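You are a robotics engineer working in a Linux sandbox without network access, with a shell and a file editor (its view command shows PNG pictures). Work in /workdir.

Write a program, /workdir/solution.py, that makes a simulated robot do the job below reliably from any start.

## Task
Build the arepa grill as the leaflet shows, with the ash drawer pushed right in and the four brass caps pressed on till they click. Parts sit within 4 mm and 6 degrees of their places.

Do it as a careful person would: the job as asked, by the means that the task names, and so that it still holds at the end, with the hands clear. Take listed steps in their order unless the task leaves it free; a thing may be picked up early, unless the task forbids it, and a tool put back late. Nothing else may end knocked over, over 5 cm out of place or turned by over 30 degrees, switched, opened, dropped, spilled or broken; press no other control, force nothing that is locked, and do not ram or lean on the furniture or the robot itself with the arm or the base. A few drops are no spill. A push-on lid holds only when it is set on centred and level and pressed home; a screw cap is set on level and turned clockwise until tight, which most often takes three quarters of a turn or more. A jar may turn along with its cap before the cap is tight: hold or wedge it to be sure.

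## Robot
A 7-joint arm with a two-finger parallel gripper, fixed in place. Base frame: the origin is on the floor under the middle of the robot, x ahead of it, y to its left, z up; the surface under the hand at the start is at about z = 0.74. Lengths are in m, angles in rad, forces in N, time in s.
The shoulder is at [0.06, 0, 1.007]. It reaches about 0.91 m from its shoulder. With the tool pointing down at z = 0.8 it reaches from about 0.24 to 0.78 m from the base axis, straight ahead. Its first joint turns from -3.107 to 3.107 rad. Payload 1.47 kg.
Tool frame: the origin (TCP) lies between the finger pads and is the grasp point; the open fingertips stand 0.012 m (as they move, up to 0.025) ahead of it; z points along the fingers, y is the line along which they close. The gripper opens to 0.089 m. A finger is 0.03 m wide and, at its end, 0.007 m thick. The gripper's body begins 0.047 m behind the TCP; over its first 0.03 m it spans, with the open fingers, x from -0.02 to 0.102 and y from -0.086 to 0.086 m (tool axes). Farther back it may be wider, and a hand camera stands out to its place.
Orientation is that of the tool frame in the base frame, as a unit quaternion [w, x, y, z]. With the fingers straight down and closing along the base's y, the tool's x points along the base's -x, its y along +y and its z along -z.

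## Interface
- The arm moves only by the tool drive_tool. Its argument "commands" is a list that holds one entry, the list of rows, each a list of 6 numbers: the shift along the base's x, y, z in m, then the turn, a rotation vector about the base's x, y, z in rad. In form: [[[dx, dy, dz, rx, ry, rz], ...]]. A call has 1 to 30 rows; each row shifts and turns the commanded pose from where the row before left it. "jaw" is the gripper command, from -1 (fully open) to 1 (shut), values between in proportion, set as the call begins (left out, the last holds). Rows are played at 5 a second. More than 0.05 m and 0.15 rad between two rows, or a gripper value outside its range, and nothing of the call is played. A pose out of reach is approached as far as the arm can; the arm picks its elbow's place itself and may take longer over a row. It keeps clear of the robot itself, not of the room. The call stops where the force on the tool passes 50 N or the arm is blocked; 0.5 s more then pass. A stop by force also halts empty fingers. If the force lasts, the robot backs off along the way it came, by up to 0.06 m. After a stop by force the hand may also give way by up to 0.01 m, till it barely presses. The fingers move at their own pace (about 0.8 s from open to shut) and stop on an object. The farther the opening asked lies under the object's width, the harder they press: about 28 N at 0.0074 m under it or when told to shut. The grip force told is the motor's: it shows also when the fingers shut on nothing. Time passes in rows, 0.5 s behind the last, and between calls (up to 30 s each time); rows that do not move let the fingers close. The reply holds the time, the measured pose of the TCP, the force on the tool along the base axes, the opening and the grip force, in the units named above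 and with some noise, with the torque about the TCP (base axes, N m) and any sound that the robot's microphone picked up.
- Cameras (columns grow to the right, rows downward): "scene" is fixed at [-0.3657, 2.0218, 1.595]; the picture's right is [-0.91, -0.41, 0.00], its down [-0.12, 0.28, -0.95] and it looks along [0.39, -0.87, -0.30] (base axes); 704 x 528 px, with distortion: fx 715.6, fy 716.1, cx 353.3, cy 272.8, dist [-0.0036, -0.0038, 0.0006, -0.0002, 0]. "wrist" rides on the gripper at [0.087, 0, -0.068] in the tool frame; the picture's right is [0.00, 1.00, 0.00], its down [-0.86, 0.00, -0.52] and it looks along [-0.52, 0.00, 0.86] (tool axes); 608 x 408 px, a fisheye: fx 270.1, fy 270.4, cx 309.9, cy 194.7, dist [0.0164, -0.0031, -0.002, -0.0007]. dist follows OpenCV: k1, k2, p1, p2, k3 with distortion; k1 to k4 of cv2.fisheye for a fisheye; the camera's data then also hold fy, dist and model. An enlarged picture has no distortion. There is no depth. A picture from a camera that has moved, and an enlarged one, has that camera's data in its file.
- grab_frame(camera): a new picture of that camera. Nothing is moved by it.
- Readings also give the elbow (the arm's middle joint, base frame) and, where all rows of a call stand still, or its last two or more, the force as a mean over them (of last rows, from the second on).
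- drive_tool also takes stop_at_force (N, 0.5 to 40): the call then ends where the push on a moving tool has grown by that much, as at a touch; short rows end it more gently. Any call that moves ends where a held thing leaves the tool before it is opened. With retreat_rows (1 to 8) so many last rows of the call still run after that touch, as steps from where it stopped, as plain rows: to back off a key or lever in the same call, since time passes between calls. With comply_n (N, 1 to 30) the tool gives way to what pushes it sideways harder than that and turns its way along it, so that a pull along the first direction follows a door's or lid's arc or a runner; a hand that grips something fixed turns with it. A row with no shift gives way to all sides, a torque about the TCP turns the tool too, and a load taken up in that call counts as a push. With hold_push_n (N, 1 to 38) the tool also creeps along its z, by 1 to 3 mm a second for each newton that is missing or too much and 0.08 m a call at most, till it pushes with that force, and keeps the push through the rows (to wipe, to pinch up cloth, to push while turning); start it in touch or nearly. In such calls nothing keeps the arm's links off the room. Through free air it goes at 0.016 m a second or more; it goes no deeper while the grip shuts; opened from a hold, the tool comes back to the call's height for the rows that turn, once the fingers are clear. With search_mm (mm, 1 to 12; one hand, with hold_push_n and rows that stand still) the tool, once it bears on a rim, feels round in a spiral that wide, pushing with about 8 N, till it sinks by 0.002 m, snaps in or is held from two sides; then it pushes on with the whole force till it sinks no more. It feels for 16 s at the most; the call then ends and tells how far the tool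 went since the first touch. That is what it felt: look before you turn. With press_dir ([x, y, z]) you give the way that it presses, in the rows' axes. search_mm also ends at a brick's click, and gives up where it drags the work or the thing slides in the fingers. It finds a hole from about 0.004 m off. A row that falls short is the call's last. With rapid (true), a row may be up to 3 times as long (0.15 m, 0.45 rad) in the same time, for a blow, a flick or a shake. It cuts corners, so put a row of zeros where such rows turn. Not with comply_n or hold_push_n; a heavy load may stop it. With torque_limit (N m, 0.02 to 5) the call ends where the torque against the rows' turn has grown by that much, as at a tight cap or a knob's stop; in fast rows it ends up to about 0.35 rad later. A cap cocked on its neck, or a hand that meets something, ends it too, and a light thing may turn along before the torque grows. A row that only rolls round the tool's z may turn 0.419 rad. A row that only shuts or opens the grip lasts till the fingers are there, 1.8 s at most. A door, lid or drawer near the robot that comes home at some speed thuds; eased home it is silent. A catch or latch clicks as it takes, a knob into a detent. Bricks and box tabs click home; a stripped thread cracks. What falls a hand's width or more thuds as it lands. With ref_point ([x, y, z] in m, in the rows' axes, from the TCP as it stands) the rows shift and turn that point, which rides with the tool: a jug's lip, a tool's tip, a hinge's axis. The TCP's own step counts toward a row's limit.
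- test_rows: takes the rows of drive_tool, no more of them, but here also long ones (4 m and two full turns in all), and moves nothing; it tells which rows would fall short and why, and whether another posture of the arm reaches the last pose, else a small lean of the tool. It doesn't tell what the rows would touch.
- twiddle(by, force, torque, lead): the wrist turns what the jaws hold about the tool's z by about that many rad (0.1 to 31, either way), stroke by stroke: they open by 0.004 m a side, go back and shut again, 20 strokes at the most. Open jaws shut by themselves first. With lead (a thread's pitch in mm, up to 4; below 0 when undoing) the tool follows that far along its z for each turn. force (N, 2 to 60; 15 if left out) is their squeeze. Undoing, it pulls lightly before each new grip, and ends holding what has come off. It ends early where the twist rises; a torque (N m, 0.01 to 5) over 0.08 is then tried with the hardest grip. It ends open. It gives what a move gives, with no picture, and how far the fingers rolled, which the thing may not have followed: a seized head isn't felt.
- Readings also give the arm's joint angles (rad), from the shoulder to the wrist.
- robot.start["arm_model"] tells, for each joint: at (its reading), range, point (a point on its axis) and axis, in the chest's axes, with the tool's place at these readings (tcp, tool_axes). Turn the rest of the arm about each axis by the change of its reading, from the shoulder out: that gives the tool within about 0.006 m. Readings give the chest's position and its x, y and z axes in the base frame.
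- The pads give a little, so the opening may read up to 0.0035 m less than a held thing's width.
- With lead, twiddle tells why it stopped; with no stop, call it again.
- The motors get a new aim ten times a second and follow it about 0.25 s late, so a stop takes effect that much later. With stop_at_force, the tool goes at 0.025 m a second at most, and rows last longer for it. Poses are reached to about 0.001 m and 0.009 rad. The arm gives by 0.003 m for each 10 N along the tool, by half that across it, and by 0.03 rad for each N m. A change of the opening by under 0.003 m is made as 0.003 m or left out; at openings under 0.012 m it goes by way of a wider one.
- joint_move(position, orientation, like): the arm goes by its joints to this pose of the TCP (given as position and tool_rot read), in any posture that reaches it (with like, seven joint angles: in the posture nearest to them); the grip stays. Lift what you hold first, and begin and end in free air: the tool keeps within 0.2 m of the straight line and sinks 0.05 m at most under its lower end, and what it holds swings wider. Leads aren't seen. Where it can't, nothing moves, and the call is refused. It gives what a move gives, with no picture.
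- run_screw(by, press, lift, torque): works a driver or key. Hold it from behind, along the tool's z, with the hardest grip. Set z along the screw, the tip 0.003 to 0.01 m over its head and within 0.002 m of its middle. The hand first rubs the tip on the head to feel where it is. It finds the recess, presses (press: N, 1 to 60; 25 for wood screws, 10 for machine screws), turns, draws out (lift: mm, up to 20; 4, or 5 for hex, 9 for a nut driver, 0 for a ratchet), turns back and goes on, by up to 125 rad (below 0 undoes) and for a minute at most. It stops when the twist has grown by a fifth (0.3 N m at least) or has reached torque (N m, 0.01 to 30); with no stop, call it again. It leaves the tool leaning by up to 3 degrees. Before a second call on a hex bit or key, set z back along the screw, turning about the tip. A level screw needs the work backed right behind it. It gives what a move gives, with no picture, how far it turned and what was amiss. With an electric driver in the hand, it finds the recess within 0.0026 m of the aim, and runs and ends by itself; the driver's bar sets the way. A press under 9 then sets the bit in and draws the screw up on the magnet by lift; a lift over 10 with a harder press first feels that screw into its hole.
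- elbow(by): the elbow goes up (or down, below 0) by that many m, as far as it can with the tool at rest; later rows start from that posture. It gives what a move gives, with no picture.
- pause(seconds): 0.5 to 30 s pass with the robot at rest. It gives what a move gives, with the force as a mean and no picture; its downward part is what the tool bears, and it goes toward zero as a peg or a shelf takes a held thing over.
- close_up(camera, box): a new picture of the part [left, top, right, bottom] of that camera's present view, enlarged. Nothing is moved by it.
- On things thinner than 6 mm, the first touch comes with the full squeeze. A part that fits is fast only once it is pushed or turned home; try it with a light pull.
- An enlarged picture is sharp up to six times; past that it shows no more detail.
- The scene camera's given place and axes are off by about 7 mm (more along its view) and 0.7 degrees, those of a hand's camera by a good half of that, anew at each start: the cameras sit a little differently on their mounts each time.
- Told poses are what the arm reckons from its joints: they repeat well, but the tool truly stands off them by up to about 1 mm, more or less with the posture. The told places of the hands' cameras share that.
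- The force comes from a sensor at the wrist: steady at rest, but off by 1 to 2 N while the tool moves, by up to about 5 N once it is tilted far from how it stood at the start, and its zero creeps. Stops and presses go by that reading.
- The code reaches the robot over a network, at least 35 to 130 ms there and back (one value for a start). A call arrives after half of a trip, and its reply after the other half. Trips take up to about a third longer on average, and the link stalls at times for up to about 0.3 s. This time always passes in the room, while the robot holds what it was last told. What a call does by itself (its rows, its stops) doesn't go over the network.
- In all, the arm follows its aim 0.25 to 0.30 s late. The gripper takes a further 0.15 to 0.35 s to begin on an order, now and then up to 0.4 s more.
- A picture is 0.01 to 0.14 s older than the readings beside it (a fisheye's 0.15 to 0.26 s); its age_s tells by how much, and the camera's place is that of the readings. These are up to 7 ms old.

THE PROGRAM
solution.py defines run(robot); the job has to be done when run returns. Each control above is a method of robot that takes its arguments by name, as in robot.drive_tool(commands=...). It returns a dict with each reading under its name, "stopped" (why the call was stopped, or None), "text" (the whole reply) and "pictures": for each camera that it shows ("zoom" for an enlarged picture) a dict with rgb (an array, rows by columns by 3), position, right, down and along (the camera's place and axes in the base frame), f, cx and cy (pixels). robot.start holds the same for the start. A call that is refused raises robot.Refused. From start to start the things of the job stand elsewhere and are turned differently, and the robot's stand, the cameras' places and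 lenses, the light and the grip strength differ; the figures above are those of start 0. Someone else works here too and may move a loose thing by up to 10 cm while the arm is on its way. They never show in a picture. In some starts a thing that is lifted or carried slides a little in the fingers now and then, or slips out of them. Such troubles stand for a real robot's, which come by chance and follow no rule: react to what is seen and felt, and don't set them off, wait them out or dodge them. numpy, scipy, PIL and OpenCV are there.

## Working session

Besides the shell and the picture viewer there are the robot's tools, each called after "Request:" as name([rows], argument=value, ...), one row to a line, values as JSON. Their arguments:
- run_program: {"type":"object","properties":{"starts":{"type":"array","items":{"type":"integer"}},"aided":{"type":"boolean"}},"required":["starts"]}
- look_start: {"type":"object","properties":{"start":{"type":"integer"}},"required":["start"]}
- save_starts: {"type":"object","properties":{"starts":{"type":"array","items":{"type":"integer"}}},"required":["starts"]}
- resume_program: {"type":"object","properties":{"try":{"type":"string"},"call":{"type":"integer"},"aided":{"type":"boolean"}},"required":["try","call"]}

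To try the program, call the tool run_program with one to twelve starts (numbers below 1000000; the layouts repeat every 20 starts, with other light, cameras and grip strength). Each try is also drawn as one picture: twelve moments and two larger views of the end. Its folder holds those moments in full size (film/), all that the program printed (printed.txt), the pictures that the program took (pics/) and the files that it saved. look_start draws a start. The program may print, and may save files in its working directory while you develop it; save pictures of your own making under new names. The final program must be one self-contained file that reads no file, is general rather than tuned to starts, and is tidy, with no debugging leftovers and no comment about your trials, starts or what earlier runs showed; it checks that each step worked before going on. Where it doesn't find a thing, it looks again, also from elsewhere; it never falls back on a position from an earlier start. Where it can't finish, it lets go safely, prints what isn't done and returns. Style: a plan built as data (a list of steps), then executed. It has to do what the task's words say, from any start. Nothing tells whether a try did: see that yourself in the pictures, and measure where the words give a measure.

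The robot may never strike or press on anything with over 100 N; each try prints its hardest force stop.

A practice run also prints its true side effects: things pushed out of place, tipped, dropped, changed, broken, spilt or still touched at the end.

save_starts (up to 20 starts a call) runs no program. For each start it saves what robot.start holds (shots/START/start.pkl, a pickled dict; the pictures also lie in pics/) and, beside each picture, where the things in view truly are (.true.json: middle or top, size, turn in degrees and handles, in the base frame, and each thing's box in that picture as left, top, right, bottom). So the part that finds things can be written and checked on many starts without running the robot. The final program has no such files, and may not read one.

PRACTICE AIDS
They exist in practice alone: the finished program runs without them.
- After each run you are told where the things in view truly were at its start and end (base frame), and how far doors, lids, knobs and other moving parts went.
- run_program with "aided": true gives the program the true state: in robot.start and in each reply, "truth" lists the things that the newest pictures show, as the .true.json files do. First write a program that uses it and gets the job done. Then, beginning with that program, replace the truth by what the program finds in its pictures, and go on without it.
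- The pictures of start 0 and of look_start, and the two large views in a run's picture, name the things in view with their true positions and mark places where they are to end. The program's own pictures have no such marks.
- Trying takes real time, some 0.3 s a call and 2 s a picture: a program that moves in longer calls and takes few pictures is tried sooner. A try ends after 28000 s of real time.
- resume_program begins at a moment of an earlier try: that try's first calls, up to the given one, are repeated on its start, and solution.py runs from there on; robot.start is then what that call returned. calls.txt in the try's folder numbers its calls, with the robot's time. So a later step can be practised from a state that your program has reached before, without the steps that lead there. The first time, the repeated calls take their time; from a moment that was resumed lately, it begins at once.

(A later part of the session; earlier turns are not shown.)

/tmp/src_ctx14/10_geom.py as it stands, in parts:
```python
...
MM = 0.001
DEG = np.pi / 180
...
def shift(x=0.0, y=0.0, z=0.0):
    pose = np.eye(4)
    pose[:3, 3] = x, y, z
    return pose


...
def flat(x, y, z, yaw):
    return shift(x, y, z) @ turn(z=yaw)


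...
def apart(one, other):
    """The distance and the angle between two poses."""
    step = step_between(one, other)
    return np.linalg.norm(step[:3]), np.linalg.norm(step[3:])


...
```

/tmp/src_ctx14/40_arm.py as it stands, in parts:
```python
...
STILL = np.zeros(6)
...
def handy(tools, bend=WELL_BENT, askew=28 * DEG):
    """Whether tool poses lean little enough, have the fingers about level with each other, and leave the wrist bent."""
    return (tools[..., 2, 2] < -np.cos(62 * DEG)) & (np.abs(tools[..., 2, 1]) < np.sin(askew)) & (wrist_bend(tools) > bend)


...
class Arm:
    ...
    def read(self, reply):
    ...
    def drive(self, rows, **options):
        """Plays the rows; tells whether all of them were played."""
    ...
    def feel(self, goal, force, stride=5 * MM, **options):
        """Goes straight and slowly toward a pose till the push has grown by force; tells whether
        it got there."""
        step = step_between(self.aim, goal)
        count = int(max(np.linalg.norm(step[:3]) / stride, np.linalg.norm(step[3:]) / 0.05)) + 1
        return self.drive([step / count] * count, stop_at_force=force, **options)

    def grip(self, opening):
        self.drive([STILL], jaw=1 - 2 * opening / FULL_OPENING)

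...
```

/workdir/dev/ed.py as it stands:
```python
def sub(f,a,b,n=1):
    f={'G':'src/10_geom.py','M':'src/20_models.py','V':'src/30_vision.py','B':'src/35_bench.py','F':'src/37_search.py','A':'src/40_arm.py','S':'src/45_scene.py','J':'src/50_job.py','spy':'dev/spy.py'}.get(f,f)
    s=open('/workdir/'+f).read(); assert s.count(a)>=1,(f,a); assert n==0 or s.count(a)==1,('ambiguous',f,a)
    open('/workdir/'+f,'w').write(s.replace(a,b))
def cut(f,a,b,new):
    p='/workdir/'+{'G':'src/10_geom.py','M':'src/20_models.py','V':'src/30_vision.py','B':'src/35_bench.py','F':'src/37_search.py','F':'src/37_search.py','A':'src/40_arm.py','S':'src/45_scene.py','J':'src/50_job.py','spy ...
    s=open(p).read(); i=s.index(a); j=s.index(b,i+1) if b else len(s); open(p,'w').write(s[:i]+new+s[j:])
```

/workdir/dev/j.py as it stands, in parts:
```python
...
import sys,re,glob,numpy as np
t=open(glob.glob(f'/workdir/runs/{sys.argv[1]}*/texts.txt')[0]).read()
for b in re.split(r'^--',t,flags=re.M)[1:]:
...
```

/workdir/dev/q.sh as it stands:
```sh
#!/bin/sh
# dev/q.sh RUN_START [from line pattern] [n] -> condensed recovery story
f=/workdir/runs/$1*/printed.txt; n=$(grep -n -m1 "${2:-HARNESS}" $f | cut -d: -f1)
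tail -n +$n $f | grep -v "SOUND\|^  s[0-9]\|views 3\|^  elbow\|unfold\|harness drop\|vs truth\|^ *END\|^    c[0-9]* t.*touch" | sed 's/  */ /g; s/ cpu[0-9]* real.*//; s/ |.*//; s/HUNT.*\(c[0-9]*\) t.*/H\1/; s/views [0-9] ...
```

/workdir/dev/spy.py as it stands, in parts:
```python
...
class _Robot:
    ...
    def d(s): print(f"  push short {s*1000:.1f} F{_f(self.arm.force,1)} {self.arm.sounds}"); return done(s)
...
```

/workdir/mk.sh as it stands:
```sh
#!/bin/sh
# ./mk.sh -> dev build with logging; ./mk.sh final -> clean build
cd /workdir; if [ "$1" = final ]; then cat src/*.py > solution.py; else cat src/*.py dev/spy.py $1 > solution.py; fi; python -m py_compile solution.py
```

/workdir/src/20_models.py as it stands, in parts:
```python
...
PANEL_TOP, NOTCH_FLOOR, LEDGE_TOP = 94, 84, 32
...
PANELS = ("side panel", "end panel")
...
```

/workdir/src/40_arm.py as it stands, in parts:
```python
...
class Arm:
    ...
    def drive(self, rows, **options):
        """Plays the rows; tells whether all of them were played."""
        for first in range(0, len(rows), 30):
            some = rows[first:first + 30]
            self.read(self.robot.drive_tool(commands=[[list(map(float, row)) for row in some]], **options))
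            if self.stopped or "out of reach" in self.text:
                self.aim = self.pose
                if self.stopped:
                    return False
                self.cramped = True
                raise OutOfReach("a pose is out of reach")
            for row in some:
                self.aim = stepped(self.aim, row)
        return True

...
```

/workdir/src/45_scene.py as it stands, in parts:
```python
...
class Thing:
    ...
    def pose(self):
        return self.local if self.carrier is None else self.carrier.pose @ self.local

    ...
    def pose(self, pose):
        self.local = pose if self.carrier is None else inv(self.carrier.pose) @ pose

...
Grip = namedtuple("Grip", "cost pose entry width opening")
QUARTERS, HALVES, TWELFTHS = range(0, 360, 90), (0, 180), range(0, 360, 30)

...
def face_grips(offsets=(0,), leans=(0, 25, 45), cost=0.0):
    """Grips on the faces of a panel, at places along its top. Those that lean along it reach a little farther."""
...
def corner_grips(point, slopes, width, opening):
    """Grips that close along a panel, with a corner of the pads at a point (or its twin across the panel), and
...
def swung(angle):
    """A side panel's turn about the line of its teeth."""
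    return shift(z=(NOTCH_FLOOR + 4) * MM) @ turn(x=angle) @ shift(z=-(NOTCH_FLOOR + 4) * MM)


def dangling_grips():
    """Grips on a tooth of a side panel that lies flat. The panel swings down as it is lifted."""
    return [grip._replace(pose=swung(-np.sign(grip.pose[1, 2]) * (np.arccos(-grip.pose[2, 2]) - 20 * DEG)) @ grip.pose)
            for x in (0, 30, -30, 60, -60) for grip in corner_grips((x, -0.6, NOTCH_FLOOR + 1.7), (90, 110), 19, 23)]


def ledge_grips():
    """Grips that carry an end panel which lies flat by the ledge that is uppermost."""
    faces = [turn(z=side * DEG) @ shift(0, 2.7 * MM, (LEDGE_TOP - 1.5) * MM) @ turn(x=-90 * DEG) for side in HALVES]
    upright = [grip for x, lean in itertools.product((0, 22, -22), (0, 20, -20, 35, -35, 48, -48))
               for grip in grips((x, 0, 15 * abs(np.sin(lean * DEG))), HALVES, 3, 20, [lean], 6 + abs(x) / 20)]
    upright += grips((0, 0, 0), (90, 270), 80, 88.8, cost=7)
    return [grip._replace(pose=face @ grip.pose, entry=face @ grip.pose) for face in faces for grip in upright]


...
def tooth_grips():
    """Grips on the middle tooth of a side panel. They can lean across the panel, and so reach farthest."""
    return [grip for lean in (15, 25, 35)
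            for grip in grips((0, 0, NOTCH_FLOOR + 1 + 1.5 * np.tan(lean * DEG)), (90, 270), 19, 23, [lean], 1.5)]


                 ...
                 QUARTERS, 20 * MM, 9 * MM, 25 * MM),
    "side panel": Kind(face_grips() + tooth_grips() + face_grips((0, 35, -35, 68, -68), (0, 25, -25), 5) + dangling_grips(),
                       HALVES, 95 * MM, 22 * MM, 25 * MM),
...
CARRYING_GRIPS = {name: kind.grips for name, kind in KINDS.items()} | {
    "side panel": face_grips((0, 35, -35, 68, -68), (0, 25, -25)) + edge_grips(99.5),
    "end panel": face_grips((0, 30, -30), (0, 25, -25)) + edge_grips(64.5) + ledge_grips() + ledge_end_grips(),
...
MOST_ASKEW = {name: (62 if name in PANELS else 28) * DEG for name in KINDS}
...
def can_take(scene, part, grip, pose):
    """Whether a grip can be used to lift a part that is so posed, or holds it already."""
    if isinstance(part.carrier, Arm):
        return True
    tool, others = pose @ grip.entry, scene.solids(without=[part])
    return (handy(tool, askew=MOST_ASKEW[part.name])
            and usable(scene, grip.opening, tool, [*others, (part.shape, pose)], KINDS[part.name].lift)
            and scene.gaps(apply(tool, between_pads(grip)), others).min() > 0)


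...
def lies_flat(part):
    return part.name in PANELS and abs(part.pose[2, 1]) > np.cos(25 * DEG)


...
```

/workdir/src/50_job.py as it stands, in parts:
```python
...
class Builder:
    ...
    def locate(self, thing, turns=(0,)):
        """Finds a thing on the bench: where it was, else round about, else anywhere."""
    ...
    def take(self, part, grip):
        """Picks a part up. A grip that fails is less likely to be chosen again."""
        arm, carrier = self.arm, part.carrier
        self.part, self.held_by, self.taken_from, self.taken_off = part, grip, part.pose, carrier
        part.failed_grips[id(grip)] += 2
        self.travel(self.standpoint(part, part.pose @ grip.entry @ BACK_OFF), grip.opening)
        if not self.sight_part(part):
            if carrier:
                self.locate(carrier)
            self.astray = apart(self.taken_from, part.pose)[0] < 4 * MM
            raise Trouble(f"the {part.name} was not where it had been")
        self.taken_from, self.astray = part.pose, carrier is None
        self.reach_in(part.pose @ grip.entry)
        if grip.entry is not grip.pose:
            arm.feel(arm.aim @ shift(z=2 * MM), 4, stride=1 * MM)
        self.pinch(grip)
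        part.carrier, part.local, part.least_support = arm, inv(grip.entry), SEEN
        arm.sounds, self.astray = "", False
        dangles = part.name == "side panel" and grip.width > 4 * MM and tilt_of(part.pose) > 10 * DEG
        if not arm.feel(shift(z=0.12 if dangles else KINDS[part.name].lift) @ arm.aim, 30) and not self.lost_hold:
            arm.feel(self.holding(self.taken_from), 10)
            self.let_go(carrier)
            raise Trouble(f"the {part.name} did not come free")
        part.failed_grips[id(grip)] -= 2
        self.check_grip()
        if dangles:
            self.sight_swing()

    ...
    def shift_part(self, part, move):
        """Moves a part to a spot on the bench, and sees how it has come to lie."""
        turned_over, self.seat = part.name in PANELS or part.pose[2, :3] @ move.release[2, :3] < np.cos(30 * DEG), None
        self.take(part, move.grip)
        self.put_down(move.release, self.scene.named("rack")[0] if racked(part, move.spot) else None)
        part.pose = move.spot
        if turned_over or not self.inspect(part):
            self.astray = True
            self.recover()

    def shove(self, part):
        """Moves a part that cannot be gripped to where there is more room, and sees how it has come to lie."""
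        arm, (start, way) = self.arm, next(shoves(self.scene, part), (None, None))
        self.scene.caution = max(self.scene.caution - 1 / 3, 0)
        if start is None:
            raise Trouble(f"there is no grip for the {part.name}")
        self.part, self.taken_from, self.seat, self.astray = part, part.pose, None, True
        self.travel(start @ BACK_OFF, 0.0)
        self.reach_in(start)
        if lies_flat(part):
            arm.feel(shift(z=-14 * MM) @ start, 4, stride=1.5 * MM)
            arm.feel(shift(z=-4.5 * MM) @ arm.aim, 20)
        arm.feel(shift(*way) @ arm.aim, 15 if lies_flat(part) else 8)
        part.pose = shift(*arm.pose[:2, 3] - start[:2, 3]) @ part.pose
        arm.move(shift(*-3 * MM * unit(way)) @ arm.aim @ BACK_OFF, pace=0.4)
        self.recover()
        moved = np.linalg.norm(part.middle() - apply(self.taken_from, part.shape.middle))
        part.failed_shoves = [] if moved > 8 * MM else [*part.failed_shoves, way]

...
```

View /workdir/pics/m.png

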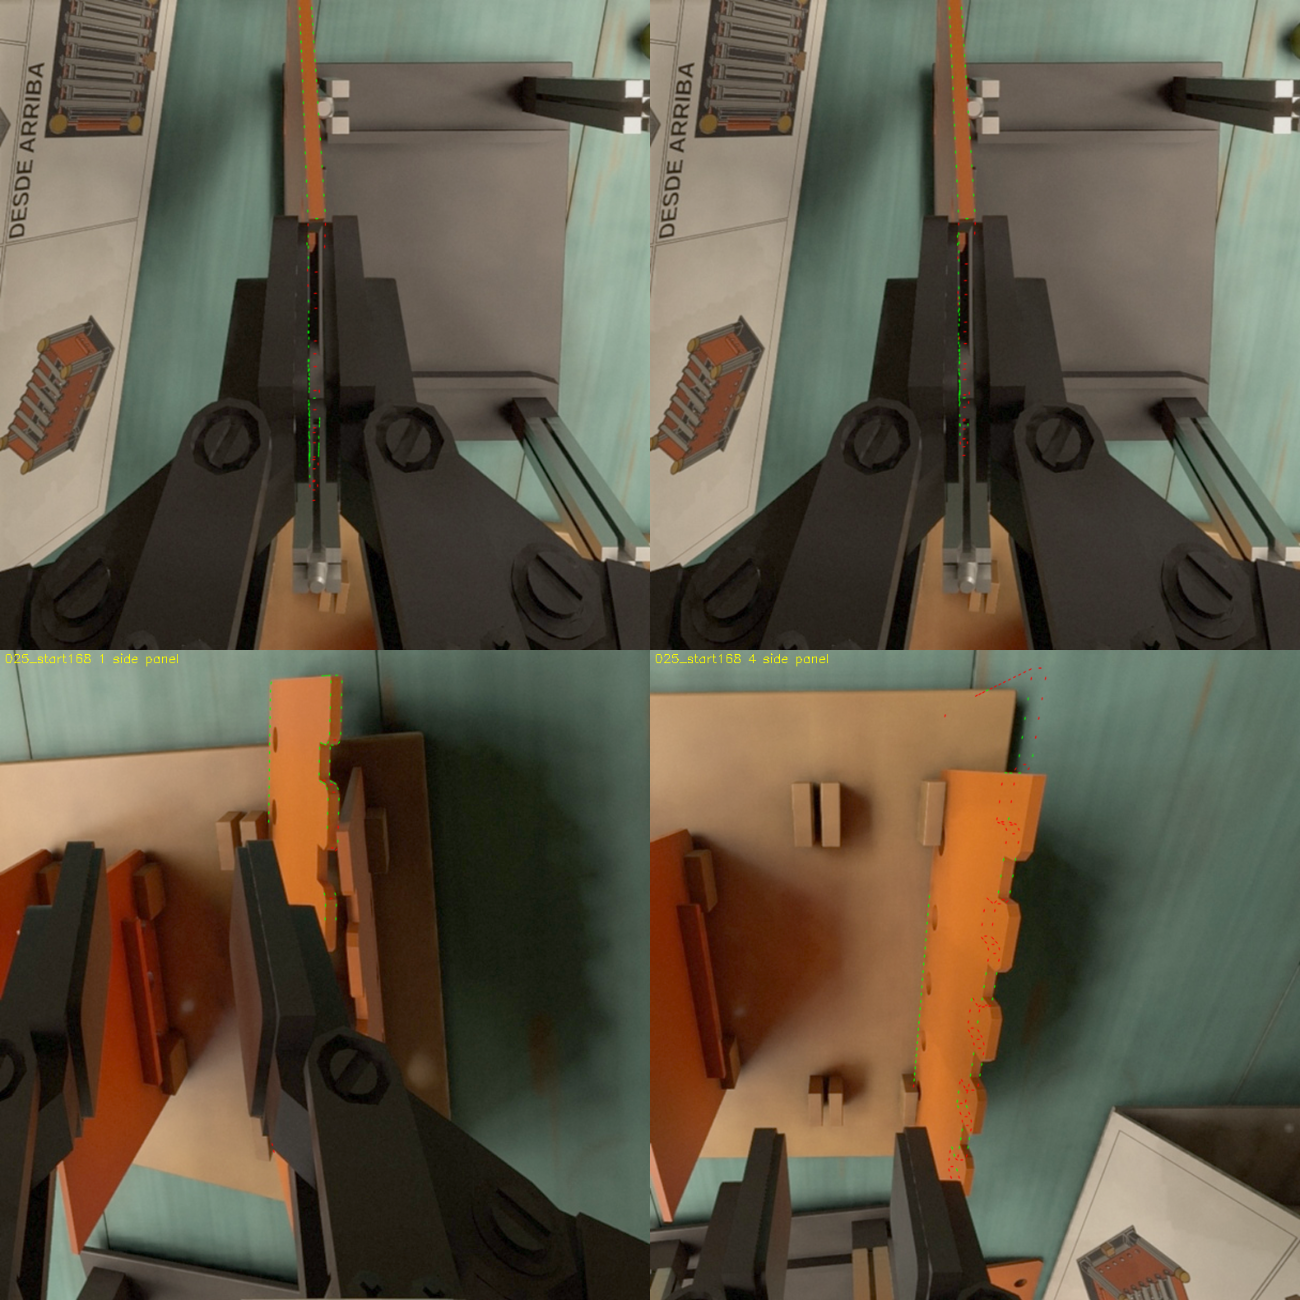

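```bash
cd /workdir && python - <<'E'
import re,glob
for f in sorted(glob.glob('/workdir/runs/02[2-5]*/printed.txt')):
    L=open(f).read().split('\n')
    for i,l in enumerate(L):
        m=re.search(r'take (side|end) panel .* cost ([\d.]+) lean (\d+) w (\d+)',l)
        if m and m[4]=='3' and (float(m[2]) not in (0.0,0.8,1.5) or 'shift' in L[i-1]):
            nxt=[x for x in L[i+1:i+14] if re.match(r'[a-z]|  let go|  HARN',x)][:1]; h=[re.search(r'sup (\S+)',x)[1]+' '+(re.search(r'tilt \d+',x) or [''])[0] for x in L[i+1:i+5] if '(held)' in x][:1]
            print(f[14:-12],m[1],m[2],m[3],'SHIFT' if 'shift' in L[i-1] else '',h,nxt and nxt[0][:70])
E
```

```text
023_start142 end 6.7 20 SHIFT []   let go at [-80.8 -256.9 24.5] F[0.3 -0.4 -3.9] w4.0
023_start142 end 6.0 12 SHIFT []   let go at [-79.9 -257.6 25.0] F[-0.3 0.2 -0.3] w4.0
023_start142 end 6.0 11 SHIFT []   let go at [-79.4 -258.7 25.9] F[-0.1 -0.4 -3.2] w4.0
023_start142 end 6.0 10 SHIFT []   let go at [-78.8 -257.2 24.3] F[0.7 0.2 -1.5] w4.0
023_start142 end 6.0 14 SHIFT []   let go at [-78.2 -257.6 24.5] F[0.1 0.6 0.0] w4.0
023_start142 end 6.0 13 SHIFT []   let go at [-77.6 -257.9 24.9] F[0.3 -0.5 -3.0] w4.0
023_start142 end 6.0 13 SHIFT []   let go at [-78.0 -258.9 25.4] F[0.8 -0.2 -2.3] w4.0
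023_start142 end 6.0 13 SHIFT []   let go at [-76.5 -257.9 24.9] F[0.5 -0.5 -3.7] w4.0
023_start142 end 6.0 14 SHIFT []   let go at [-75.7 -258.8 25.3] F[0.4 0.0 -1.0] w4.0
023_start142 end 6.0 13 SHIFT []   let go at [-74.4 -258.2 24.4] F[0.9 0.3 -1.8] w4.0
023_start142 end 6.0 14 SHIFT []   let go at [-74.2 -258.9 25.0] F[0.9 -0.7 -2.6] w4.0
023_start142 end 6.0 14 SHIFT []   let go at [-74.1 -258.8 25.2] F[1.2 -0.9 -3.6] w4.0
023_start142 end 6.0 14 SHIFT []   let go at [-72.9 -258.6 24.4] F[1.5 -0.1 -2.0] w4.0
023_start142 end 6.0 14 SHIFT []   let go at [-73.3 -259.2 24.0] F[0.6 -0.1 -0.7] w4.0
023_start142 end 6.0 14 SHIFT []   let go at [-72.3 -258.9 24.0] F[0.3 -0.2 -1.3] w4.0
023_start142 end 6.0 13 SHIFT []   let go at [-66.6 -240.3 21.6] F[0.8 -0.6 -3.7] w4.0
023_start142 end 6.0 12 SHIFT []   let go at [-66.3 -240.6 21.8] F[1.0 -0.7 -3.2] w4.0
023_start142 end 6.0 13 SHIFT []   let go at [-65.7 -239.9 21.8] F[1.2 -0.8 -3.6] w4.0
023_start142 end 6.0 12 SHIFT []   let go at [-66.3 -239.8 22.3] F[1.1 -0.8 -3.1] w4.0
023_start142 end 6.0 12 SHIFT []   let go at [-65.6 -239.9 22.2] F[0.8 -1.1 -2.3] w4.0
023_start143 end 7.1 3 SHIFT []   let go at [-485.7 135.5 15.8] F[0.8 -1.1 -2.7] w4.0
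023_start146 end 6.0 3 SHIFT []   let go at [-416.7 305.1 13.3] F[0.6 1.9 -2.0] w4.1
023_start146 end 6.0 6 SHIFT []   let go at [-483.7 311.1 12.7] F[0.6 2.5 -2.0] w4.1
023_start150 side 5.9 27  ['0.80/92 tilt 0']   let go at [-0.4 69.8 34.8] F[-0.2 -0.5 -2.7] w2.9
023_start150 side 8.8 26 SHIFT []   let go at [594.5 7.5 82.9] F[0.0 0.4 -6.4] w2.9
023_start153 side 8.0 2 SHIFT []   let go at [-545.7 145.8 83.5] F[-0.4 0.0 -2.6] w2.6
023_start153 end 7.1 23 SHIFT []   let go at [-548.4 137.1 13.6] F[-0.5 -0.4 -1.6] w4.0
023_start155 side 8.0 0 SHIFT []   let go at [-72.8 195.8 90.3] F[0.1 0.1 -2.2] w2.7
023_start155 end 7.2 17 SHIFT []   let go at [-28.8 245.7 13.0] F[0.6 -0.3 -1.5] w4.0
023_start155 end 6.7 21 SHIFT []   let go at [-28.8 245.2 12.6] F[0.3 0.2 -1.7] w4.0
023_start155 end 6.7 21 SHIFT []   let go at [-29.2 245.0 12.4] F[-0.3 -0.5 -2.2] w4.0
023_start155 end 6.7 21 SHIFT []   let go at [-29.0 246.1 13.1] F[-0.2 -0.5 -2.0] w4.0
023_start155 end 6.7 21 SHIFT []   let go at [-28.6 245.3 12.4] F[-0.4 -0.6 -1.6] w4.0
023_start155 end 6.7 21 SHIFT []   let go at [-29.4 244.8 12.8] F[-0.1 -0.3 -2.2] w4.0
023_start155 end 6.7 21 SHIFT []   let go at [-29.6 244.9 12.8] F[0.7 -0.3 -2.0] w4.0
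023_start155 end 6.7 21 SHIFT []   let go at [-29.1 246.5 12.8] F[0.0 -0.3 -2.0] w4.0
023_start155 end 6.7 21 SHIFT []   let go at [-28.6 245.6 12.7] F[0.3 -0.5 -2.1] w4.0
023_start155 end 6.7 21 SHIFT []   let go at [-29.2 245.9 12.7] F[-0.1 -0.6 -1.8] w4.0
023_start155 end 6.7 21 SHIFT []   let go at [-30.0 245.4 12.5] F[0.4 -0.3 -1.5] w4.0
023_start155 end 6.7 21 SHIFT []   let go at [-30.3 245.8 13.1] F[-0.1 -0.3 -2.2] w4.0
023_start155 end 6.7 21 SHIFT [] end panel 1 of 2: the end panel slipped out of the fingers
023_start155 end 6.7 21 SHIFT []   let go at [-29.5 246.0 12.6] F[0.2 -0.1 -1.6] w4.0
023_start155 end 6.7 21 SHIFT []   let go at [-29.5 246.0 12.8] F[-0.3 -0.3 -1.7] w4.0
023_start155 end 6.7 21 SHIFT []   let go at [-29.6 245.8 13.2] F[0.2 -0.5 -2.3] w4.0
023_start155 end 6.7 21 SHIFT []   let go at [-29.2 245.6 13.3] F[0.3 -0.3 -2.2] w4.0
023_start155 end 6.7 21 SHIFT []   let go at [-29.4 245.2 12.8] F[-0.1 -0.2 -2.4] w4.0
023_start155 end 6.7 21 SHIFT []   let go at [-29.8 245.7 12.7] F[0.1 -0.4 -1.9] w4.0
023_start155 end 6.7 21 SHIFT []   let go at [-29.3 245.8 12.9] F[0.4 -0.2 -1.9] w4.0
023_start155 end 6.7 21 SHIFT []   let go at [-29.4 245.8 13.0] F[0.4 0.0 -2.3] w4.0
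023_start155 end 6.7 21 SHIFT []   let go at [-30.0 245.9 12.5] F[0.0 -0.6 -1.9] w4.0
023_start155 end 6.7 21 SHIFT []   let go at [-30.1 245.7 12.8] F[0.2 -0.4 -2.0] w4.0
024_start168 side 7.5 30  [] side panel 1 of 2: the fingers did not close on the part
024_start168 side 7.5 28  [] side panel 1 of 2: the fingers did not close on the part
024_start168 side 7.5 26  [] side panel 1 of 2: the fingers did not close on the part
024_start168 side 6.7 27  [] side panel 1 of 2: the fingers did not close on the part
025_start168 side 7.5 31  ['0.37>0.52>0.42>0.51/56 '] side panel 1 of 2: the side panel did not go down
```

```bash
cd /workdir && python - <<'E'
exec(open('/workdir/dev/ed.py').read())
sub('S','face_grips() + tooth_grips() + face_grips((0, 35, -35, 68, -68), (0, 25, -25), 5)','face_grips() + tooth_grips() + face_grips((0, 35, -35), (0, 25, -25), 5)')
sub('S','"side panel": face_grips((0, 35, -35, 68, -68), (0, 25, -25))','"side panel": face_grips((0, 35, -35), (0, 25, -25))')
sub('J','''            if carrier:
                self.locate(carrier)
            self.astray = apart(self.taken_from, part.pose)[0] < 4 * MM
''','''            self.astray = True
''')
sub('J','15 if lies_flat(part) else 8)','15 if part.name in PANELS else 8)')
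E
grep -h "was not where it had been" runs/0[12]*/printed.txt | sort | uniq -c; grep -l "was not where it had been" runs/0[12]*/printed.txt | tr '\n' ' '; python dev/resume.py 024_start168 287 9
```

```text
      2 base: the grate was not where it had been
      4 cap 2 of 4: the cap was not where it had been
      1 drawer 1 of 1: the drawer was not where it had been
      5 harness: the cap was not where it had been
      2 post 3 of 4: the post was not where it had been
      1 side panel 1 of 2: the side panel was not where it had been
      1 side panel 2 of 2: the side panel was not where it had been
runs/013_start28/printed.txt runs/014_start25/printed.txt runs/016_start41/printed.txt runs/016_start43/printed.txt runs/016_start53/printed.txt runs/016_start58/printed.txt runs/017_start65/printed.txt runs/017_start66/printed.txt runs/017_start73/printed.txt runs/017_start78/printed.txt runs/023_start143/printed.txt runs/025_start168/printed.txt 
```

Request:
resume_program(try="024_start168", call=287)

```text
start 168: the program ran to its end; ended at 1250 s after 284 calls; force stops 0; side effects: none; picture: runs/026_start168/film.png
truly, at the start (base frame, m): grill base middle [0.49, -0.055, 0.757], turned -175.0 degrees; grooved corner post middle [0.385, 0.24, 0.813], turned -90.0 degrees; grooved corner post middle [0.385, 0.186, 0.813], turned -90.0 degrees; grooved corner post middle [0.385, 0.132, 0.813], turned -90.0 degrees; grooved corner post middle [0.385, 0.078, 0.813], turned -90.0 degrees; notched side panel middle [0.639, 0.165, 0.797], turned -90.0 degrees; ledged end panel middle [0.534, 0.165, 0.797], turned -90.0 degrees; notched side panel middle [0.589, 0.165, 0.797], turned -90.0 degrees; ledged end panel middle [0.481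, 0.165, 0.797], turned -90.0 degrees; ash drawer middle [0.693, -0.515, 0.749], turned -57.0 degrees; charcoal grate middle [0.575, -0.264, 0.762], turned 18.0 degrees; grill bar middle [0.349, -0.518, 0.765], turned 0.0 degrees; grill bar middle [0.377, -0.518, 0.765], turned 0.0 degrees; grill bar middle [0.403, -0.518, 0.765], turned 0.0 degrees; grill bar middle [0.431, -0.518, 0.765], turned 0.0 degrees; grill bar middle [0.459, -0.518, 0.765], turned 0.0 degrees
truly, at the end (base frame, m): grill base middle [0.562, -0.133, 0.757], turned -82.0 degrees; grooved corner post middle [0.507, -0.246, 0.815], turned -82.0 degrees; grooved corner post middle [0.478, -0.039, 0.815], turned -82.0 degrees; grooved corner post middle [0.645, -0.227, 0.815], turned -82.0 degrees; grooved corner post middle [0.617, -0.02, 0.815], turned 8.0 degrees; notched side panel middle [0.631, -0.123, 0.821], turned -82.0 degrees; ledged end panel middle [0.534, 0.165, 0.797], turned -90.0 degrees; notched side panel middle [0.754, 0.334, 0.741], turned -80.0 degrees; ledged end panel middle [0.481, 0.165, 0.797], turned -90.0 degrees; ash drawer middle [0.693, -0.515, 0.749], turned -57.0 degrees; charcoal grate middle [0.611, -0.371, 0.762], turned 18.0 degrees; grill bar middle [0.349, -0.518, 0.765], turned 0.0 degrees; grill bar middle [0.377, -0.518, 0.765], turned 0.0 degrees; grill bar middle [0.403, -0.518, 0.765], turned 0.0 degrees; grill bar middle [0.431, -0.518, 0.765], turned 0.0 degrees; grill bar middle [0.459, -0.518, 0.765], turned 0.0 degrees
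                                                                                                                                                                                                                                                                                                                                                                                                                                                                                                                                                                                                                                                                                                                                                                                                                                                                                                                                                                                                                                                                                                                                                                                                                                                                                                                                                                                                                                                                                                                                                                                                                                                                                                                                                                                                                                                                                                                                                                                                                                                                                                                                                                                                                                                                                                                                                                                                                                                                                                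                                                               END c571 t1250 cpu198 real681 rss451
```

```bash
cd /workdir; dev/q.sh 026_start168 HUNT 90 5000
```

```text
 Hc289;  0.73 [615 184 62] t25;== P 1 of 2 c302 t612; shove P c302; Hc311;  0.73 [619 256 53] t25; take P [637 165 749] cost 2 lean 15 w 19; let go at [0 72 34] F[-0 1 5] w19.2;== P 2 of 2 c343 t725; take P [599 256 750] cost 2 lean 10 w 19;P 2 of 2: the P was not where it had been; Hc345;  0.86 [646 257 27] t92;== P 2 of 2 c358 t755; take P [599 249 768] cost 7 lean 23 w 19; c368 t778 at [689 271 889] F[-0 0 -0] w0 stopped in row 21: the held thing left the tool; the commanded pose is now the measured one ;P 2 of 2: the P slipped out of the fingers; Hc369;  0.95 [737 272 1] t90;== P 2 of 2 c382 t804; take P [692 257 741] cost 7 lean 20 w 19; swing: tilt 14 tool lean 20 w18.3; c392 t829 at [769 273 899] F[0 0 -0] w0 stopped in row 3: the held thing left the tool; the commanded pose is now the measured one ;P 2 of 2: the arm was stopped on its way; Hc393;  0.96 [805 297 2] t90;== P 2 of 2 c406 t856; shove P c406; Hc416;  0.94 [800 297 2] t90; shove P c429; Hc438;  0.91* [798 296 1] t89; shove P c451; Hc458;  0.96 [743 322 1] t90; take P [696 321 741] cost 9 lean 20 w 19; c480 t1052 at [788 292 807] F[-0 0 0] w0 stopped in row 9: the held thing left the tool; the commanded pose is now the measured one ;P 2 of 2: the P slipped out of the fingers; Hc481;  0.95* [747 324 1] t90;== P 2 of 2 c494 t1078; take P [700 322 741] cost 10 lean 20 w 19;P 2 of 2: the fingers met something; Hc500;  0.96* [747 324 1] t90;== P 2 of 2 c513 t1120; take P [700 322 741] cost 10 lean 20 w 19; c522 t1146 at [794 266 808] F[-0 0 0] w0 stopped in row 9: the held thing left the tool; the commanded pose is now the measured one ;P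 2 of 2: the P slipped out of the fingers; Hc523;  0.96 [749 327 2] t90;== P 2 of 2 c537 t1178; take P [702 322 741] cost 10 lean 20 w 19; c547 t1200 at [799 270 806] F[-0 0 0] w0 stopped in row 8: the held thing left the tool; the commanded pose is now the measured one ;P 2 of 2: the P slipped out of the fingers; Hc548;  0.96* [751 331 1] t89;== P 2 of 2 c561 t1226; take P [704 324 741] cost 10 lean 21 w 19; c569 t1245 at [804 276 809] F[0 -0 0] w0 stopped in row 9: the held thing left the tool; the commanded pose is now the measured one ;P 2 of 2: the P slipped out of the fingers;Not done: P 2 of 2;
```

```bash
cd /workdir && cat > dev/n5.py <<'E'
import re,glob,sys
for f in sorted(glob.glob('/workdir/runs/0[23][0-9]*/printed.txt')):
    if int(f[14:17])<int(sys.argv[1]): continue
    L=open(f).read().split('\n'); out=[]
    for i,l in enumerate(L):
        m=re.search(r'take side panel .* cost ([\d.]+) lean (\d+) w 19 stretch (\S+)',l)
        if m and float(m[1])>=7:
            nxt=[x for x in L[i+1:i+24] if re.match(r'[a-z]|  let go|  HARN',x)][:1]; sw=[x for x in L[i+1:i+9] if 'swing' in x]
            row=[re.search(r'row (\d+)',x)[1] for x in L[i+1:i+12] if 'left the tool' in x][:1]
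            out.append(f"{m[1]}/{m[2]} {'sw'+sw[0].split()[2] if sw else ''} {'OK' if 'let go' in nxt[0] else nxt[0].split()[-3]+nxt[0].split()[-1]}{row or ''}")
    if out: print(f[14:-12],' ; '.join(out))
E
python dev/n5.py 22; grep -A3 "^--36[4-8] \|^--38[89] \|^--39[0-2] " runs/026_start168/texts.txt | head -0; python - <<'E'
import re
t=open('/workdir/runs/026_start168/texts.txt').read()
for b in re.split(r'(?m)^--',t)[1:]:
    n=int(b.split()[0])
    if 364<=n<=368 or 386<=n<=392 or 477<=n<=480:
        g=lambda k:(re.search(k+r': (.*)',b) or [0,''])[1]
        print(n,b.split('\n')[0][4:50],g('position'),g('wrist_force'),g('wrist_torque'),'w',g('grip_width'),g('finger_force'))
E
grep -h "finger_force" runs/023_start1{40,41,45,47,49}/texts.txt | awk '$2>20{s+=$2;n++}END{print s/n}'
```

```text
022_start120 7.0/3 sw24 OK
023_start143 8.6/10 sw18 OK ; 7.1/1  itbeen ; 7.6/20 sw8 OK
023_start146 7.1/9  offingers['21'] ; 9.1/14 sw15 OK
023_start147 10.0/18 sw21 infingers ; 7.0/0 sw14 OK
023_start149 7.1/0 sw12 OK
023_start150 10.1/16  offingers['20']
023_start153 7.0/0 sw12 OK
023_start155 7.0/0 sw12 OK
023_start158 9.1/20 sw18 OK
026_start168 7.6/23  offingers['21'] ; 7.6/20 sw14 onway['3'] ; 9.1/20  offingers['9'] ; 10.6/20  fingerssomething['9'] ; 10.5/20  offingers['9'] ; 10.6/20  offingers['8'] ; 10.6/21  offingers['9']
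364 drive_tool {} [0.6693, 0.2807, 0.845] [-0.2, 0.2, 0.2] [-0.01, -0.02, -0.01] w 0.0228 0.0
365 drive_tool {'stop_at_force': 8} [0.6897, 0.2709, 0.7922] [0.0, 0.2, 0.5] [-0.02, 0.0, -0.01] w 0.0228 0.1
366 drive_tool {'stop_at_force': 4} [0.69, 0.2712, 0.7906] [0.2, 0.4, 0.9] [-0.05, 0.0, -0.01] w 0.0228 0.1
367 drive_tool {'jaw': 1.0} [0.6899, 0.2714, 0.7905] [0.1, 0.8, 0.3] [-0.07, -0.03, -0.01] w 0.0189 28.3
368 drive_tool {'stop_at_force': 30} [0.6898, 0.271, 0.889] [-0.1, 0.3, -0.1] [-0.04, -0.02, -0.02] w 0.0 23.2
386 drive_tool {} [0.7604, 0.2805, 0.8233] [0.0, 0.3, 0.0] [-0.04, -0.01, -0.02] w 0.0231 0.1
387 drive_tool {'stop_at_force': 8} [0.7791, 0.286, 0.7707] [1.4, 0.8, 1.4] [-0.01, -0.02, -0.05] w 0.0231 0.2
388 drive_tool {'stop_at_force': 4} [0.7789, 0.2864, 0.7689] [0.7, 0.6, 2.7] [-0.03, 0.03, -0.03] w 0.0231 0.2
389 drive_tool {'jaw': 1.0} [0.7786, 0.2876, 0.7689] [-0.2, 1.4, 2.7] [-0.03, 0.04, -0.18] w 0.0189 27.9
390 drive_tool {'stop_at_force': 30} [0.7791, 0.2867, 0.8876] [0.1, 0.2, -3.9] [0.0, -0.03, -0.01] w 0.0183 27.8
391 close_up {'camera': 'wrist', 'box': [121, 20,     w  
392 drive_tool {} [0.7698, 0.2733, 0.8999] [0.1, 0.1, -0.2] [0.0, 0.01, 0.0] w 0.0 21.2
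477 drive_tool {'stop_at_force': 8} [0.7879, 0.2916, 0.7698] [1.0, 0.3, 1.2] [-0.04, 0.03, 0.0] w 0.0237 0.1
478 drive_tool {'stop_at_force': 4} [0.7882, 0.2922, 0.7689] [0.4, 0.0, 3.4] [-0.07, 0.06, 0.0] w 0.0237 0.0
479 drive_tool {'jaw': 1.0} [0.7881, 0.2922, 0.7689] [-0.6, -0.4, 3.2] [-0.08, 0.02, -0.11] w 0.0189 27.7
480 drive_tool {'stop_at_force': 30} [0.7885, 0.292, 0.8074] [-0.1, 0.3, 0.5] [-0.03, 0.0, -0.02] w 0.0 22.2
24.5474
```

```bash
cd /workdir && cat > dev/c.py <<'E'
# python dev/c.py RUN from to [from to ...] -> readings of those calls
import re,sys,glob
t=open(glob.glob(f'/workdir/runs/{sys.argv[1]}*/texts.txt')[0]).read(); R=list(map(int,sys.argv[2:]))
for b in re.split(r'(?m)^--',t)[1:]:
    n=int(b.split()[0])
    if any(a<=n<=z for a,z in zip(R[::2],R[1::2])) and 'drive' in b.split('\n')[0]:
        g=lambda k:(re.search(k+r': (.*)',b) or [0,''])[1]
        print(n,b.split('\n')[0].split('drive_tool')[1][:24].replace("'stop_at_force'",'f'),g('position'),'F',g('wrist_force'),'T',g('wrist_torque'),'w',g('grip_width'),'STOP' if 'stopped in' in b else '','REACH' if 'out of reach' in b else '')
E
python dev/c.py 026_start168 408 415 432 437 453 457; grep -h -A7 "shove side\|shove end" runs/023*/printed.txt | grep "shove\|HUNT\|views 6" | sed 's/ |.*//; s/caution.*//; s/  */ /g' | tr '\n' ' ' | sed 's/ shove/\nshove/g' | cut -c1-150
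```

```text
408  {'jaw': 1.0} [0.7748, 0.2988, 0.827] F [0.2, 0.4, 0.2] T [-0.05, 0.03, -0.03] w 0.0  
409  {} [0.7759, 0.2979, 0.8278] F [0.2, 0.3, 0.2] T [-0.04, 0.03, -0.03] w 0.0  
410  {} [0.7753, 0.299, 0.8275] F [0.3, 0.2, 0.1] T [-0.02, 0.04, -0.02] w 0.0  
411  {} [0.7753, 0.2987, 0.8274] F [0.2, 0.3, 0.4] T [-0.03, 0.04, -0.02] w 0.0  
412  {f: 8} [0.7988, 0.2983, 0.774] F [0.3, 0.3, 0.0] T [-0.03, 0.04, -0.03] w 0.0  
413  {f: 4} [0.7991, 0.2989, 0.7713] F [-0.1, 0.3, 0.9] T [-0.04, 0.03, -0.03] w 0.0 STOP 
414  {f: 20} [0.7995, 0.2992, 0.7713] F [-1.4, -0.5, 4.5] T [-0.04, 0.11, -0.03] w 0.0  
415  {f: 15} [0.7402, 0.2992, 0.7685] F [1.8, -0.1, 3.1] T [-0.05, -0.03, -0.03] w 0.0  
432  {} [0.7746, 0.2817, 0.8281] F [0.2, 0.1, 0.5] T [-0.02, 0.04, -0.01] w 0.0  
433  {} [0.7749, 0.2809, 0.8278] F [0.0, 0.3, 0.4] T [-0.04, 0.02, -0.02] w 0.0  
434  {f: 8} [0.7964, 0.294, 0.7747] F [-0.2, 0.4, 0.2] T [-0.05, -0.02, -0.04] w 0.0  
435  {f: 4} [0.797, 0.2941, 0.7714] F [0.1, 0.5, 0.9] T [-0.07, 0.05, -0.03] w 0.0 STOP 
436  {f: 20} [0.7973, 0.2942, 0.7714] F [-1.7, -0.2, 5.7] T [-0.08, 0.09, -0.04] w 0.0  
437  {f: 15} [0.7453, 0.2648, 0.7684] F [1.5, 1.4, 3.2] T [-0.01, -0.01, -0.04] w 0.0  
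453  {'jaw': 1.0} [0.7516, 0.3265, 0.8154] F [0.3, 0.3, 0.3] T [0.0, 0.06, -0.04] w 0.0  
454  {f: 8} [0.7872, 0.3066, 0.7741] F [0.2, 0.2, 0.9] T [0.04, 0.11, -0.04] w 0.0  
455  {f: 4} [0.7881, 0.3064, 0.7707] F [0.0, 0.4, 1.1] T [0.0, 0.03, -0.03] w 0.0 STOP 
456  {f: 20} [0.7883, 0.3065, 0.7706] F [-1.2, -0.7, 6.2] T [-0.04, 0.03, -0.04] w 0.0  
457  {f: 15} [0.7218, 0.345, 0.7708] F [2.7, -0.9, 5.6] T [-0.03, -0.04, -0.02] w 0.0  

shove side panel c207   HUNT side panel c214 t404 from [675 289 772]  views 6: 0.64* [636 278 32] t75 
shove side panel c227   HUNT side panel c237 t461 from [675 290 772]  views 6: 0.73* [636 278 32] t75 
shove side panel c250   HUNT side panel c260 t517 from [674 289 772]  views 6: 0.72* [636 278 32] t74 
shove side panel c273   HUNT side panel c283 t576 from [675 289 772]  views 6: 0.72* [636 278 32] t74 
shove side panel c296   HUNT side panel c304 t630 from [676 289 772]  views 6: 0.71* [636 278 33] t74 
shove side panel c317   HUNT side panel c325 t685 from [675 288 773]  views 6: 0.69* [636 278 33] t75 
shove side panel c338   HUNT side panel c346 t740 from [675 288 773]  views 6: 0.68* [636 278 33] t74 
shove side panel c361   HUNT side panel c370 t801 from [674 289 773]  views 6: 0.69* [636 278 32] t75 
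shove side panel c383   HUNT side panel c391 t857 from [674 289 772]  views 6: 0.66* [636 278 33] t75 
shove side panel c404   HUNT side panel c414 t915 from [675 289 773]  views 6: 0.72* [636 278 32] t74 
shove side panel c427   HUNT side panel c434 t971 from [675 289 772]  views 6: 0.68* [636 278 32] t74 
shove side panel c447   HUNT side panel c457 t1030 from [676 288 772]  views 6: 0.68* [636 278 33] t75 
shove side panel c472   HUNT side panel c479 t1088 from [675 289 773]  views 6: 0.70* [636 278 33] t74 
shove side panel c492   HUNT side panel c500 t1144 from [675 288 773]  views 6: 0.66* [636 278 32] t74 
shove side panel c513   HUNT side panel c523 t1201 from [674 289 772]  views 6: 0.60* [636 278 32] t74 
shove side panel c536   HUNT side panel c545 t1258 from [675 287 772]  views 6: 0.66* [637 278 32] t74 
shove side panel c558   HUNT side panel c566 t1313 from [676 289 772]  views 6: 0.69* [636 278 33] t75 
shove side panel c581   HUNT side panel c591 t1376 from [676 289 773]  views 6: 0.68* [636 278 33] t75 
shove side panel c604   HUNT side panel c611 t1432 from [675 288 773]  views 6: 0.67* [636 278 33] t75 
shove side panel c624   HUNT side panel c631 t1487 from [675 289 773]  views 6: 0.71* [636 278 32] t74 
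shove side panel c203   HUNT side panel c210 t419 from [756 170 763]  views 6: 0.85* [770 177 23] t98 
shove side panel c223   HUNT side panel c233 t478 from [756 169 763]  views 6: 0.92* [770 177 23] t97 
shove side panel c246   HUNT side panel c254 t538 from [756 169 763]  views 6: 0.89* [770 177 23] t97 
shove side panel c267   HUNT side panel c277 t598 from [756 170 763]  views 6: 0.87* [770 177 23] t96 
shove side panel c290   HUNT side panel c299 t658 from [755 169 763]  views 6: 0.87* [770 177 23] t97 
shove side panel c312   HUNT side panel c319 t714 from [755 169 763]  views 6: 0.87* [770 177 23] t97 
shove side panel c332   HUNT side panel c339 t772 from [755 169 763]  views 6: 0.92* [770 177 23] t97 
shove side panel c352   HUNT side panel c362 t835 from [755 169 763]  views 6: 0.86* [770 177 24] t97 
shove side panel c375   HUNT side panel c382 t895 from [755 171 763]  views 6: 0.86* [770 177 23] t96 
shove side panel c395   HUNT side panel c403 t956 from [759 166 763]  views 6: 0.79 [769 176 23] t105 
shove side panel c416   HUNT side panel c425 t1027 from [743 79 763]  views 6: 0.71 [774 169 19] t111 
shove side panel c438  
shove side panel c438  
shove end panel c399   HUNT end panel c405 t838 from [528 31 788]  views 6: 0.62* [535 -0 48] t82 
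shove end panel c420   HUNT end panel c427 t902 from [526 31 788]  views 6: 0.66* [535 0 48] t82 
shove end panel c440   HUNT end panel c448 t967 from [527 31 788]  views 6: 0.66* [535 0 48] t82 
shove end panel c461   HUNT end panel c469 t1033 from [527 31 787]  views 6: 0.60* [535 0 48] t82 
shove end panel c482   HUNT end panel c490 t1097 from [527 31 788]  views 6: 0.59* [535 0 48] t82 
shove end panel c503   HUNT end panel c509 t1158 from [527 31 787]  views 6: 0.67* [535 0 48] t82 
shove end panel c522   HUNT end panel c528 t1220 from [526 31 788]  views 6: 0.65* [535 0 48] t82 
shove end panel c541   HUNT end panel c546 t1280 from [526 31 788]  views 6: 0.63* [535 -0 48] t82 
shove end panel c559   HUNT end panel c566 t1344 from [527 31 787]  views 6: 0.60* [535 -0 48] t82 
shove end panel c579   HUNT end panel c587 t1410 from [527 31 787]  views 6: 0.66* [535 -0 48] t83 
shove end panel c600   HUNT end panel c606 t1472 from [527 30 787]  views 6: 0.62* [535 -0 48] t82 
shove end panel c619   HUNT end panel c627 t1535 from [527 31 788]  views 6: 0.63* [535 -0 48] t82 
shove end panel c642   HUNT end panel c648 t1598 from [527 30 788]  views 6: 0.60* [535 0 48] t82 
shove end panel c661   HUNT end panel c667 t1659 from [527 31 787]  views 6: 0.62* [535 0 48] t82 
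shove end panel c680   HUNT end panel c686 t1720 from [526 31 787]  views 6: 0.66* [535 0 48] t82 
shove end panel c699   HUNT end panel c707 t1783 from [526 30 788]  views 6: 0.57* [535 -0 48] t82 
shove end panel c720   HUNT end panel c726 t1843 from [527 31 787]  views 6: 0.64* [535 -0 48] t82 
shove end panel c739   HUNT end panel c747 t1907 from [525 32 788]  views 6: 0.58* [535 -0 47] t82 
shove end panel c760   HUNT end panel c768 t1971 from [527 31 787]  views 6: 0.63* [535 -0 48] t82 
shove end panel c781   HUNT end panel c788 t2034 from [526 31 788]  views 6: 0.65* [535 0 48] t82 
shove side panel c362   HUNT side panel c369 t748 from [673 286 759]  views 6: 0.72 [673 276 19] t112 
shove side panel c382   HUNT side panel c392 t809 from [674 294 759]  views 6: 0.79* [675 276 19] t112 
shove side panel c405   HUNT side panel c414 t867 from [673 293 759]  views 6: 0.78* [675 276 19] t112 
shove side panel c427   HUNT side panel c435 t923 from [660 271 759]  views 6: 0.79* [669 271 19] t113 
shove side panel c448   HUNT side panel c455 t976 from [669 255 759]  views 6: 0.72 [672 261 20] t113 
shove side panel c468   HUNT side panel c475 t1031 from [656 252 760]  views 6: 0.80* [674 261 19] t112 
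shove side panel c490   HUNT side panel c500 t1091 from [665 249 759]  views 6: 0.77 [673 252 20] t113 
shove side panel c513   HUNT side panel c521 t1146 from [658 244 760]  views 6: 0.83* [674 253 19] t113 
shove side panel c534   HUNT side panel c542 t1203 from [660 243 760]  views 6: 0.83* [676 252 19] t112 
shove side panel c555   HUNT side panel c562 t1253 from [655 252 760]  views 6: 0.84* [679 253 18] t111 
shove side panel c575   HUNT side panel c583 t1308 from [667 243 758]  views 6: 0.83* [679 253 18] t111 
shove side panel c598   HUNT side panel c606 t1369 from [667 244 758]  views 6: 0.82* [680 252 17] t111 
shove side panel c619   HUNT side panel c626 t1427 from [665 248 757]  views 6: 0.82* [681 253 17] t110 
shove side panel c639   HUNT side panel c649 t1489 from [668 247 757]  views 6: 0.80* [682 252 17] t110 
shove side panel c662   HUNT side panel c672 t1550 from [669 248 757]  views 6: 0.79* [683 253 17] t110 
shove side panel c687   HUNT side panel c695 t1618 from [686 408 757]  views 6: 0.76 [690 370 16] t109 
shove side panel c708   HUNT side panel c716 t1682 from [749 369 756]  views 6: 0.84 [696 370 8] t96 
shove side panel c219   HUNT side panel c228 t444 from [708 253 771]  views 6: 0.81 [640 132 32] t73 
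shove side panel c340   HUNT side panel c349 t714 from [525 -514 740]  views 6: 0.96 [512 -509 1] t90 
shove side panel c362   HUNT side panel c369 t785 from [530 -515 740]  views 6: 0.95* [526 -513 1] t90 
shove side panel c382   HUNT side panel c390 t857 from [544 -519 740]  views 6: 0.95* [540 -517 1] t90 
shove side panel c403   HUNT side panel c410 t928 from [559 -519 740]  views 6: 0.94 [546 -518 1] t90 
shove side panel c423   HUNT side panel c430 t999 from [564 -519 740]  views 6: 0.97* [549 -518 1] t90 
shove side panel c443   HUNT side panel c453 t1074 from [568 -519 740]  views 6: 0.95 [556 -518 1] t90 
shove side panel c466   HUNT side panel c473 t1145 from [538 -517 740]  views 6: 0.96 [556 -518 1] t90 
shove side panel c486   HUNT side panel c493 t1215 from [538 -518 740]  views 6: 0.96 [556 -518 1] t90 
shove side panel c506   HUNT side panel c513 t1287 from [538 -518 740]  views 6: 0.95* [555 -518 1] t90 
shove side panel c526   HUNT side panel c534 t1359 from [537 -517 740]  views 6: 0.95* [555 -518 1] t90 
shove side panel c547   HUNT side panel c555 t1431 from [537 -517 740]  views 6: 0.96 [555 -518 1] t90 
shove side panel c568   HUNT side panel c575 t1502 from [537 -519 740]  views 6: 0.97 [555 -518 1] t90 
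shove side panel c590   HUNT side panel c597 t1574 from [536 -518 740]  views 6: 0.96 [555 -518 1] t90 
shove side panel c610   HUNT side panel c617 t1645 from [536 -517 740]  views 6: 0.97 [554 -518 1] t90 
shove side panel c630   HUNT side panel c639 t1718 from [536 -517 740]  views 6: 0.94* [554 -518 1] t90 
shove side panel c652   HUNT side panel c662 t1793 from [536 -518 740]  views 6: 0.97* [554 -518 1] t90 
shove side panel c675   HUNT side panel c683 t1865 from [573 -519 740]  views 6: 0.96 [563 -518 1] t90 
shove side panel c696   HUNT side panel c703 t1934 from [546 -518 740]  views 6: 0.97* [563 -518 1] t90 
shove side panel c716   HUNT side panel c724 t2006 from [545 -518 740]  views 6: 0.95* [563 -518 1] t90 
shove side panel c315   HUNT side panel c323 t655 from [583 510 741]  views 6: 0.87* [561 532 1] t90 
```

```bash
cd /workdir && python - <<'E'
exec(open('/workdir/dev/ed.py').read())
cut('S','''def dangling_grips():''','''def ledge_grips():''','''def dangling_grips(slope, cost=0.0):
    """Grips on a tooth of a side panel that lies flat. The panel swings down as it is lifted."""
    return [grip._replace(cost=grip.cost + cost, pose=swung(np.sign(grip.pose[1, 2]) * (20 - slope) * DEG) @ grip.pose)
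            for x in (0, 30, -30) for grip in corner_grips((x, -0.6, NOTCH_FLOOR + 1.7), [slope], 19, 23)]


''')
sub('S','''face_grips((0, 35, -35), (0, 25, -25), 5) + dangling_grips(),
                       HALVES''','''face_grips((0, 35, -35), (0, 25, -25), 5)
                       + dangling_grips(90) + dangling_grips(110, LAST_RESORT), HALVES''')
sub('S','''QUARTERS, HALVES, TWELFTHS =''','''LAST_RESORT = 20
QUARTERS, HALVES, TWELFTHS =''')
sub('S','''    return (handy(tool, askew=MOST_ASKEW[part.name])
''','''    return ((grip.cost < LAST_RESORT or scene.caution < 0.2) and handy(tool, askew=MOST_ASKEW[part.name])
''')
sub('J','''            arm.feel(shift(z=-4.5 * MM) @ arm.aim, 20)
        arm.feel(shift(*way) @ arm.aim, 15 if part.name in PANELS else 8)
''','''            rows = [STILL] * 3 + [np.r_[way, 0, 0, 0] / 20] * 20
            arm.drive(rows, hold_push_n=18, press_dir=[0, 0, -1])
            arm.aim = arm.pose
        else:
            arm.feel(shift(*way) @ arm.aim, 15 if part.name in PANELS else 8)
''')
E
cat > /tmp/a.py <<'E'
exec(open('/workdir/dev/tools.py').read())
for s in (90,110):
  for g in corner_grips((0, -0.6, NOTCH_FLOOR + 1.7), [s], 19, 23): print(s, np.sign(g.pose[1,2]), np.arccos(-g.pose[2,2])/DEG)
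E
./mk.sh; python /tmp/a.py; wc -l runs/026_start168/calls.txt; sed -n 392,396p runs/026_start168/calls.txt; python dev/resume.py 026_start168 393 9
```

```text
90 -1.0 90.0
90 -1.0 90.0
90 1.0 90.0
90 1.0 90.0
110 -1.0 110.0
110 -1.0 110.0
110 1.0 110.0
110 1.0 110.0
571 runs/026_start168/calls.txt
392 829.0 s drive_tool
393 830.3 s drive_tool
394 831.5 s drive_tool
395 834.9 s drive_tool
396 834.9 s grab_frame
```

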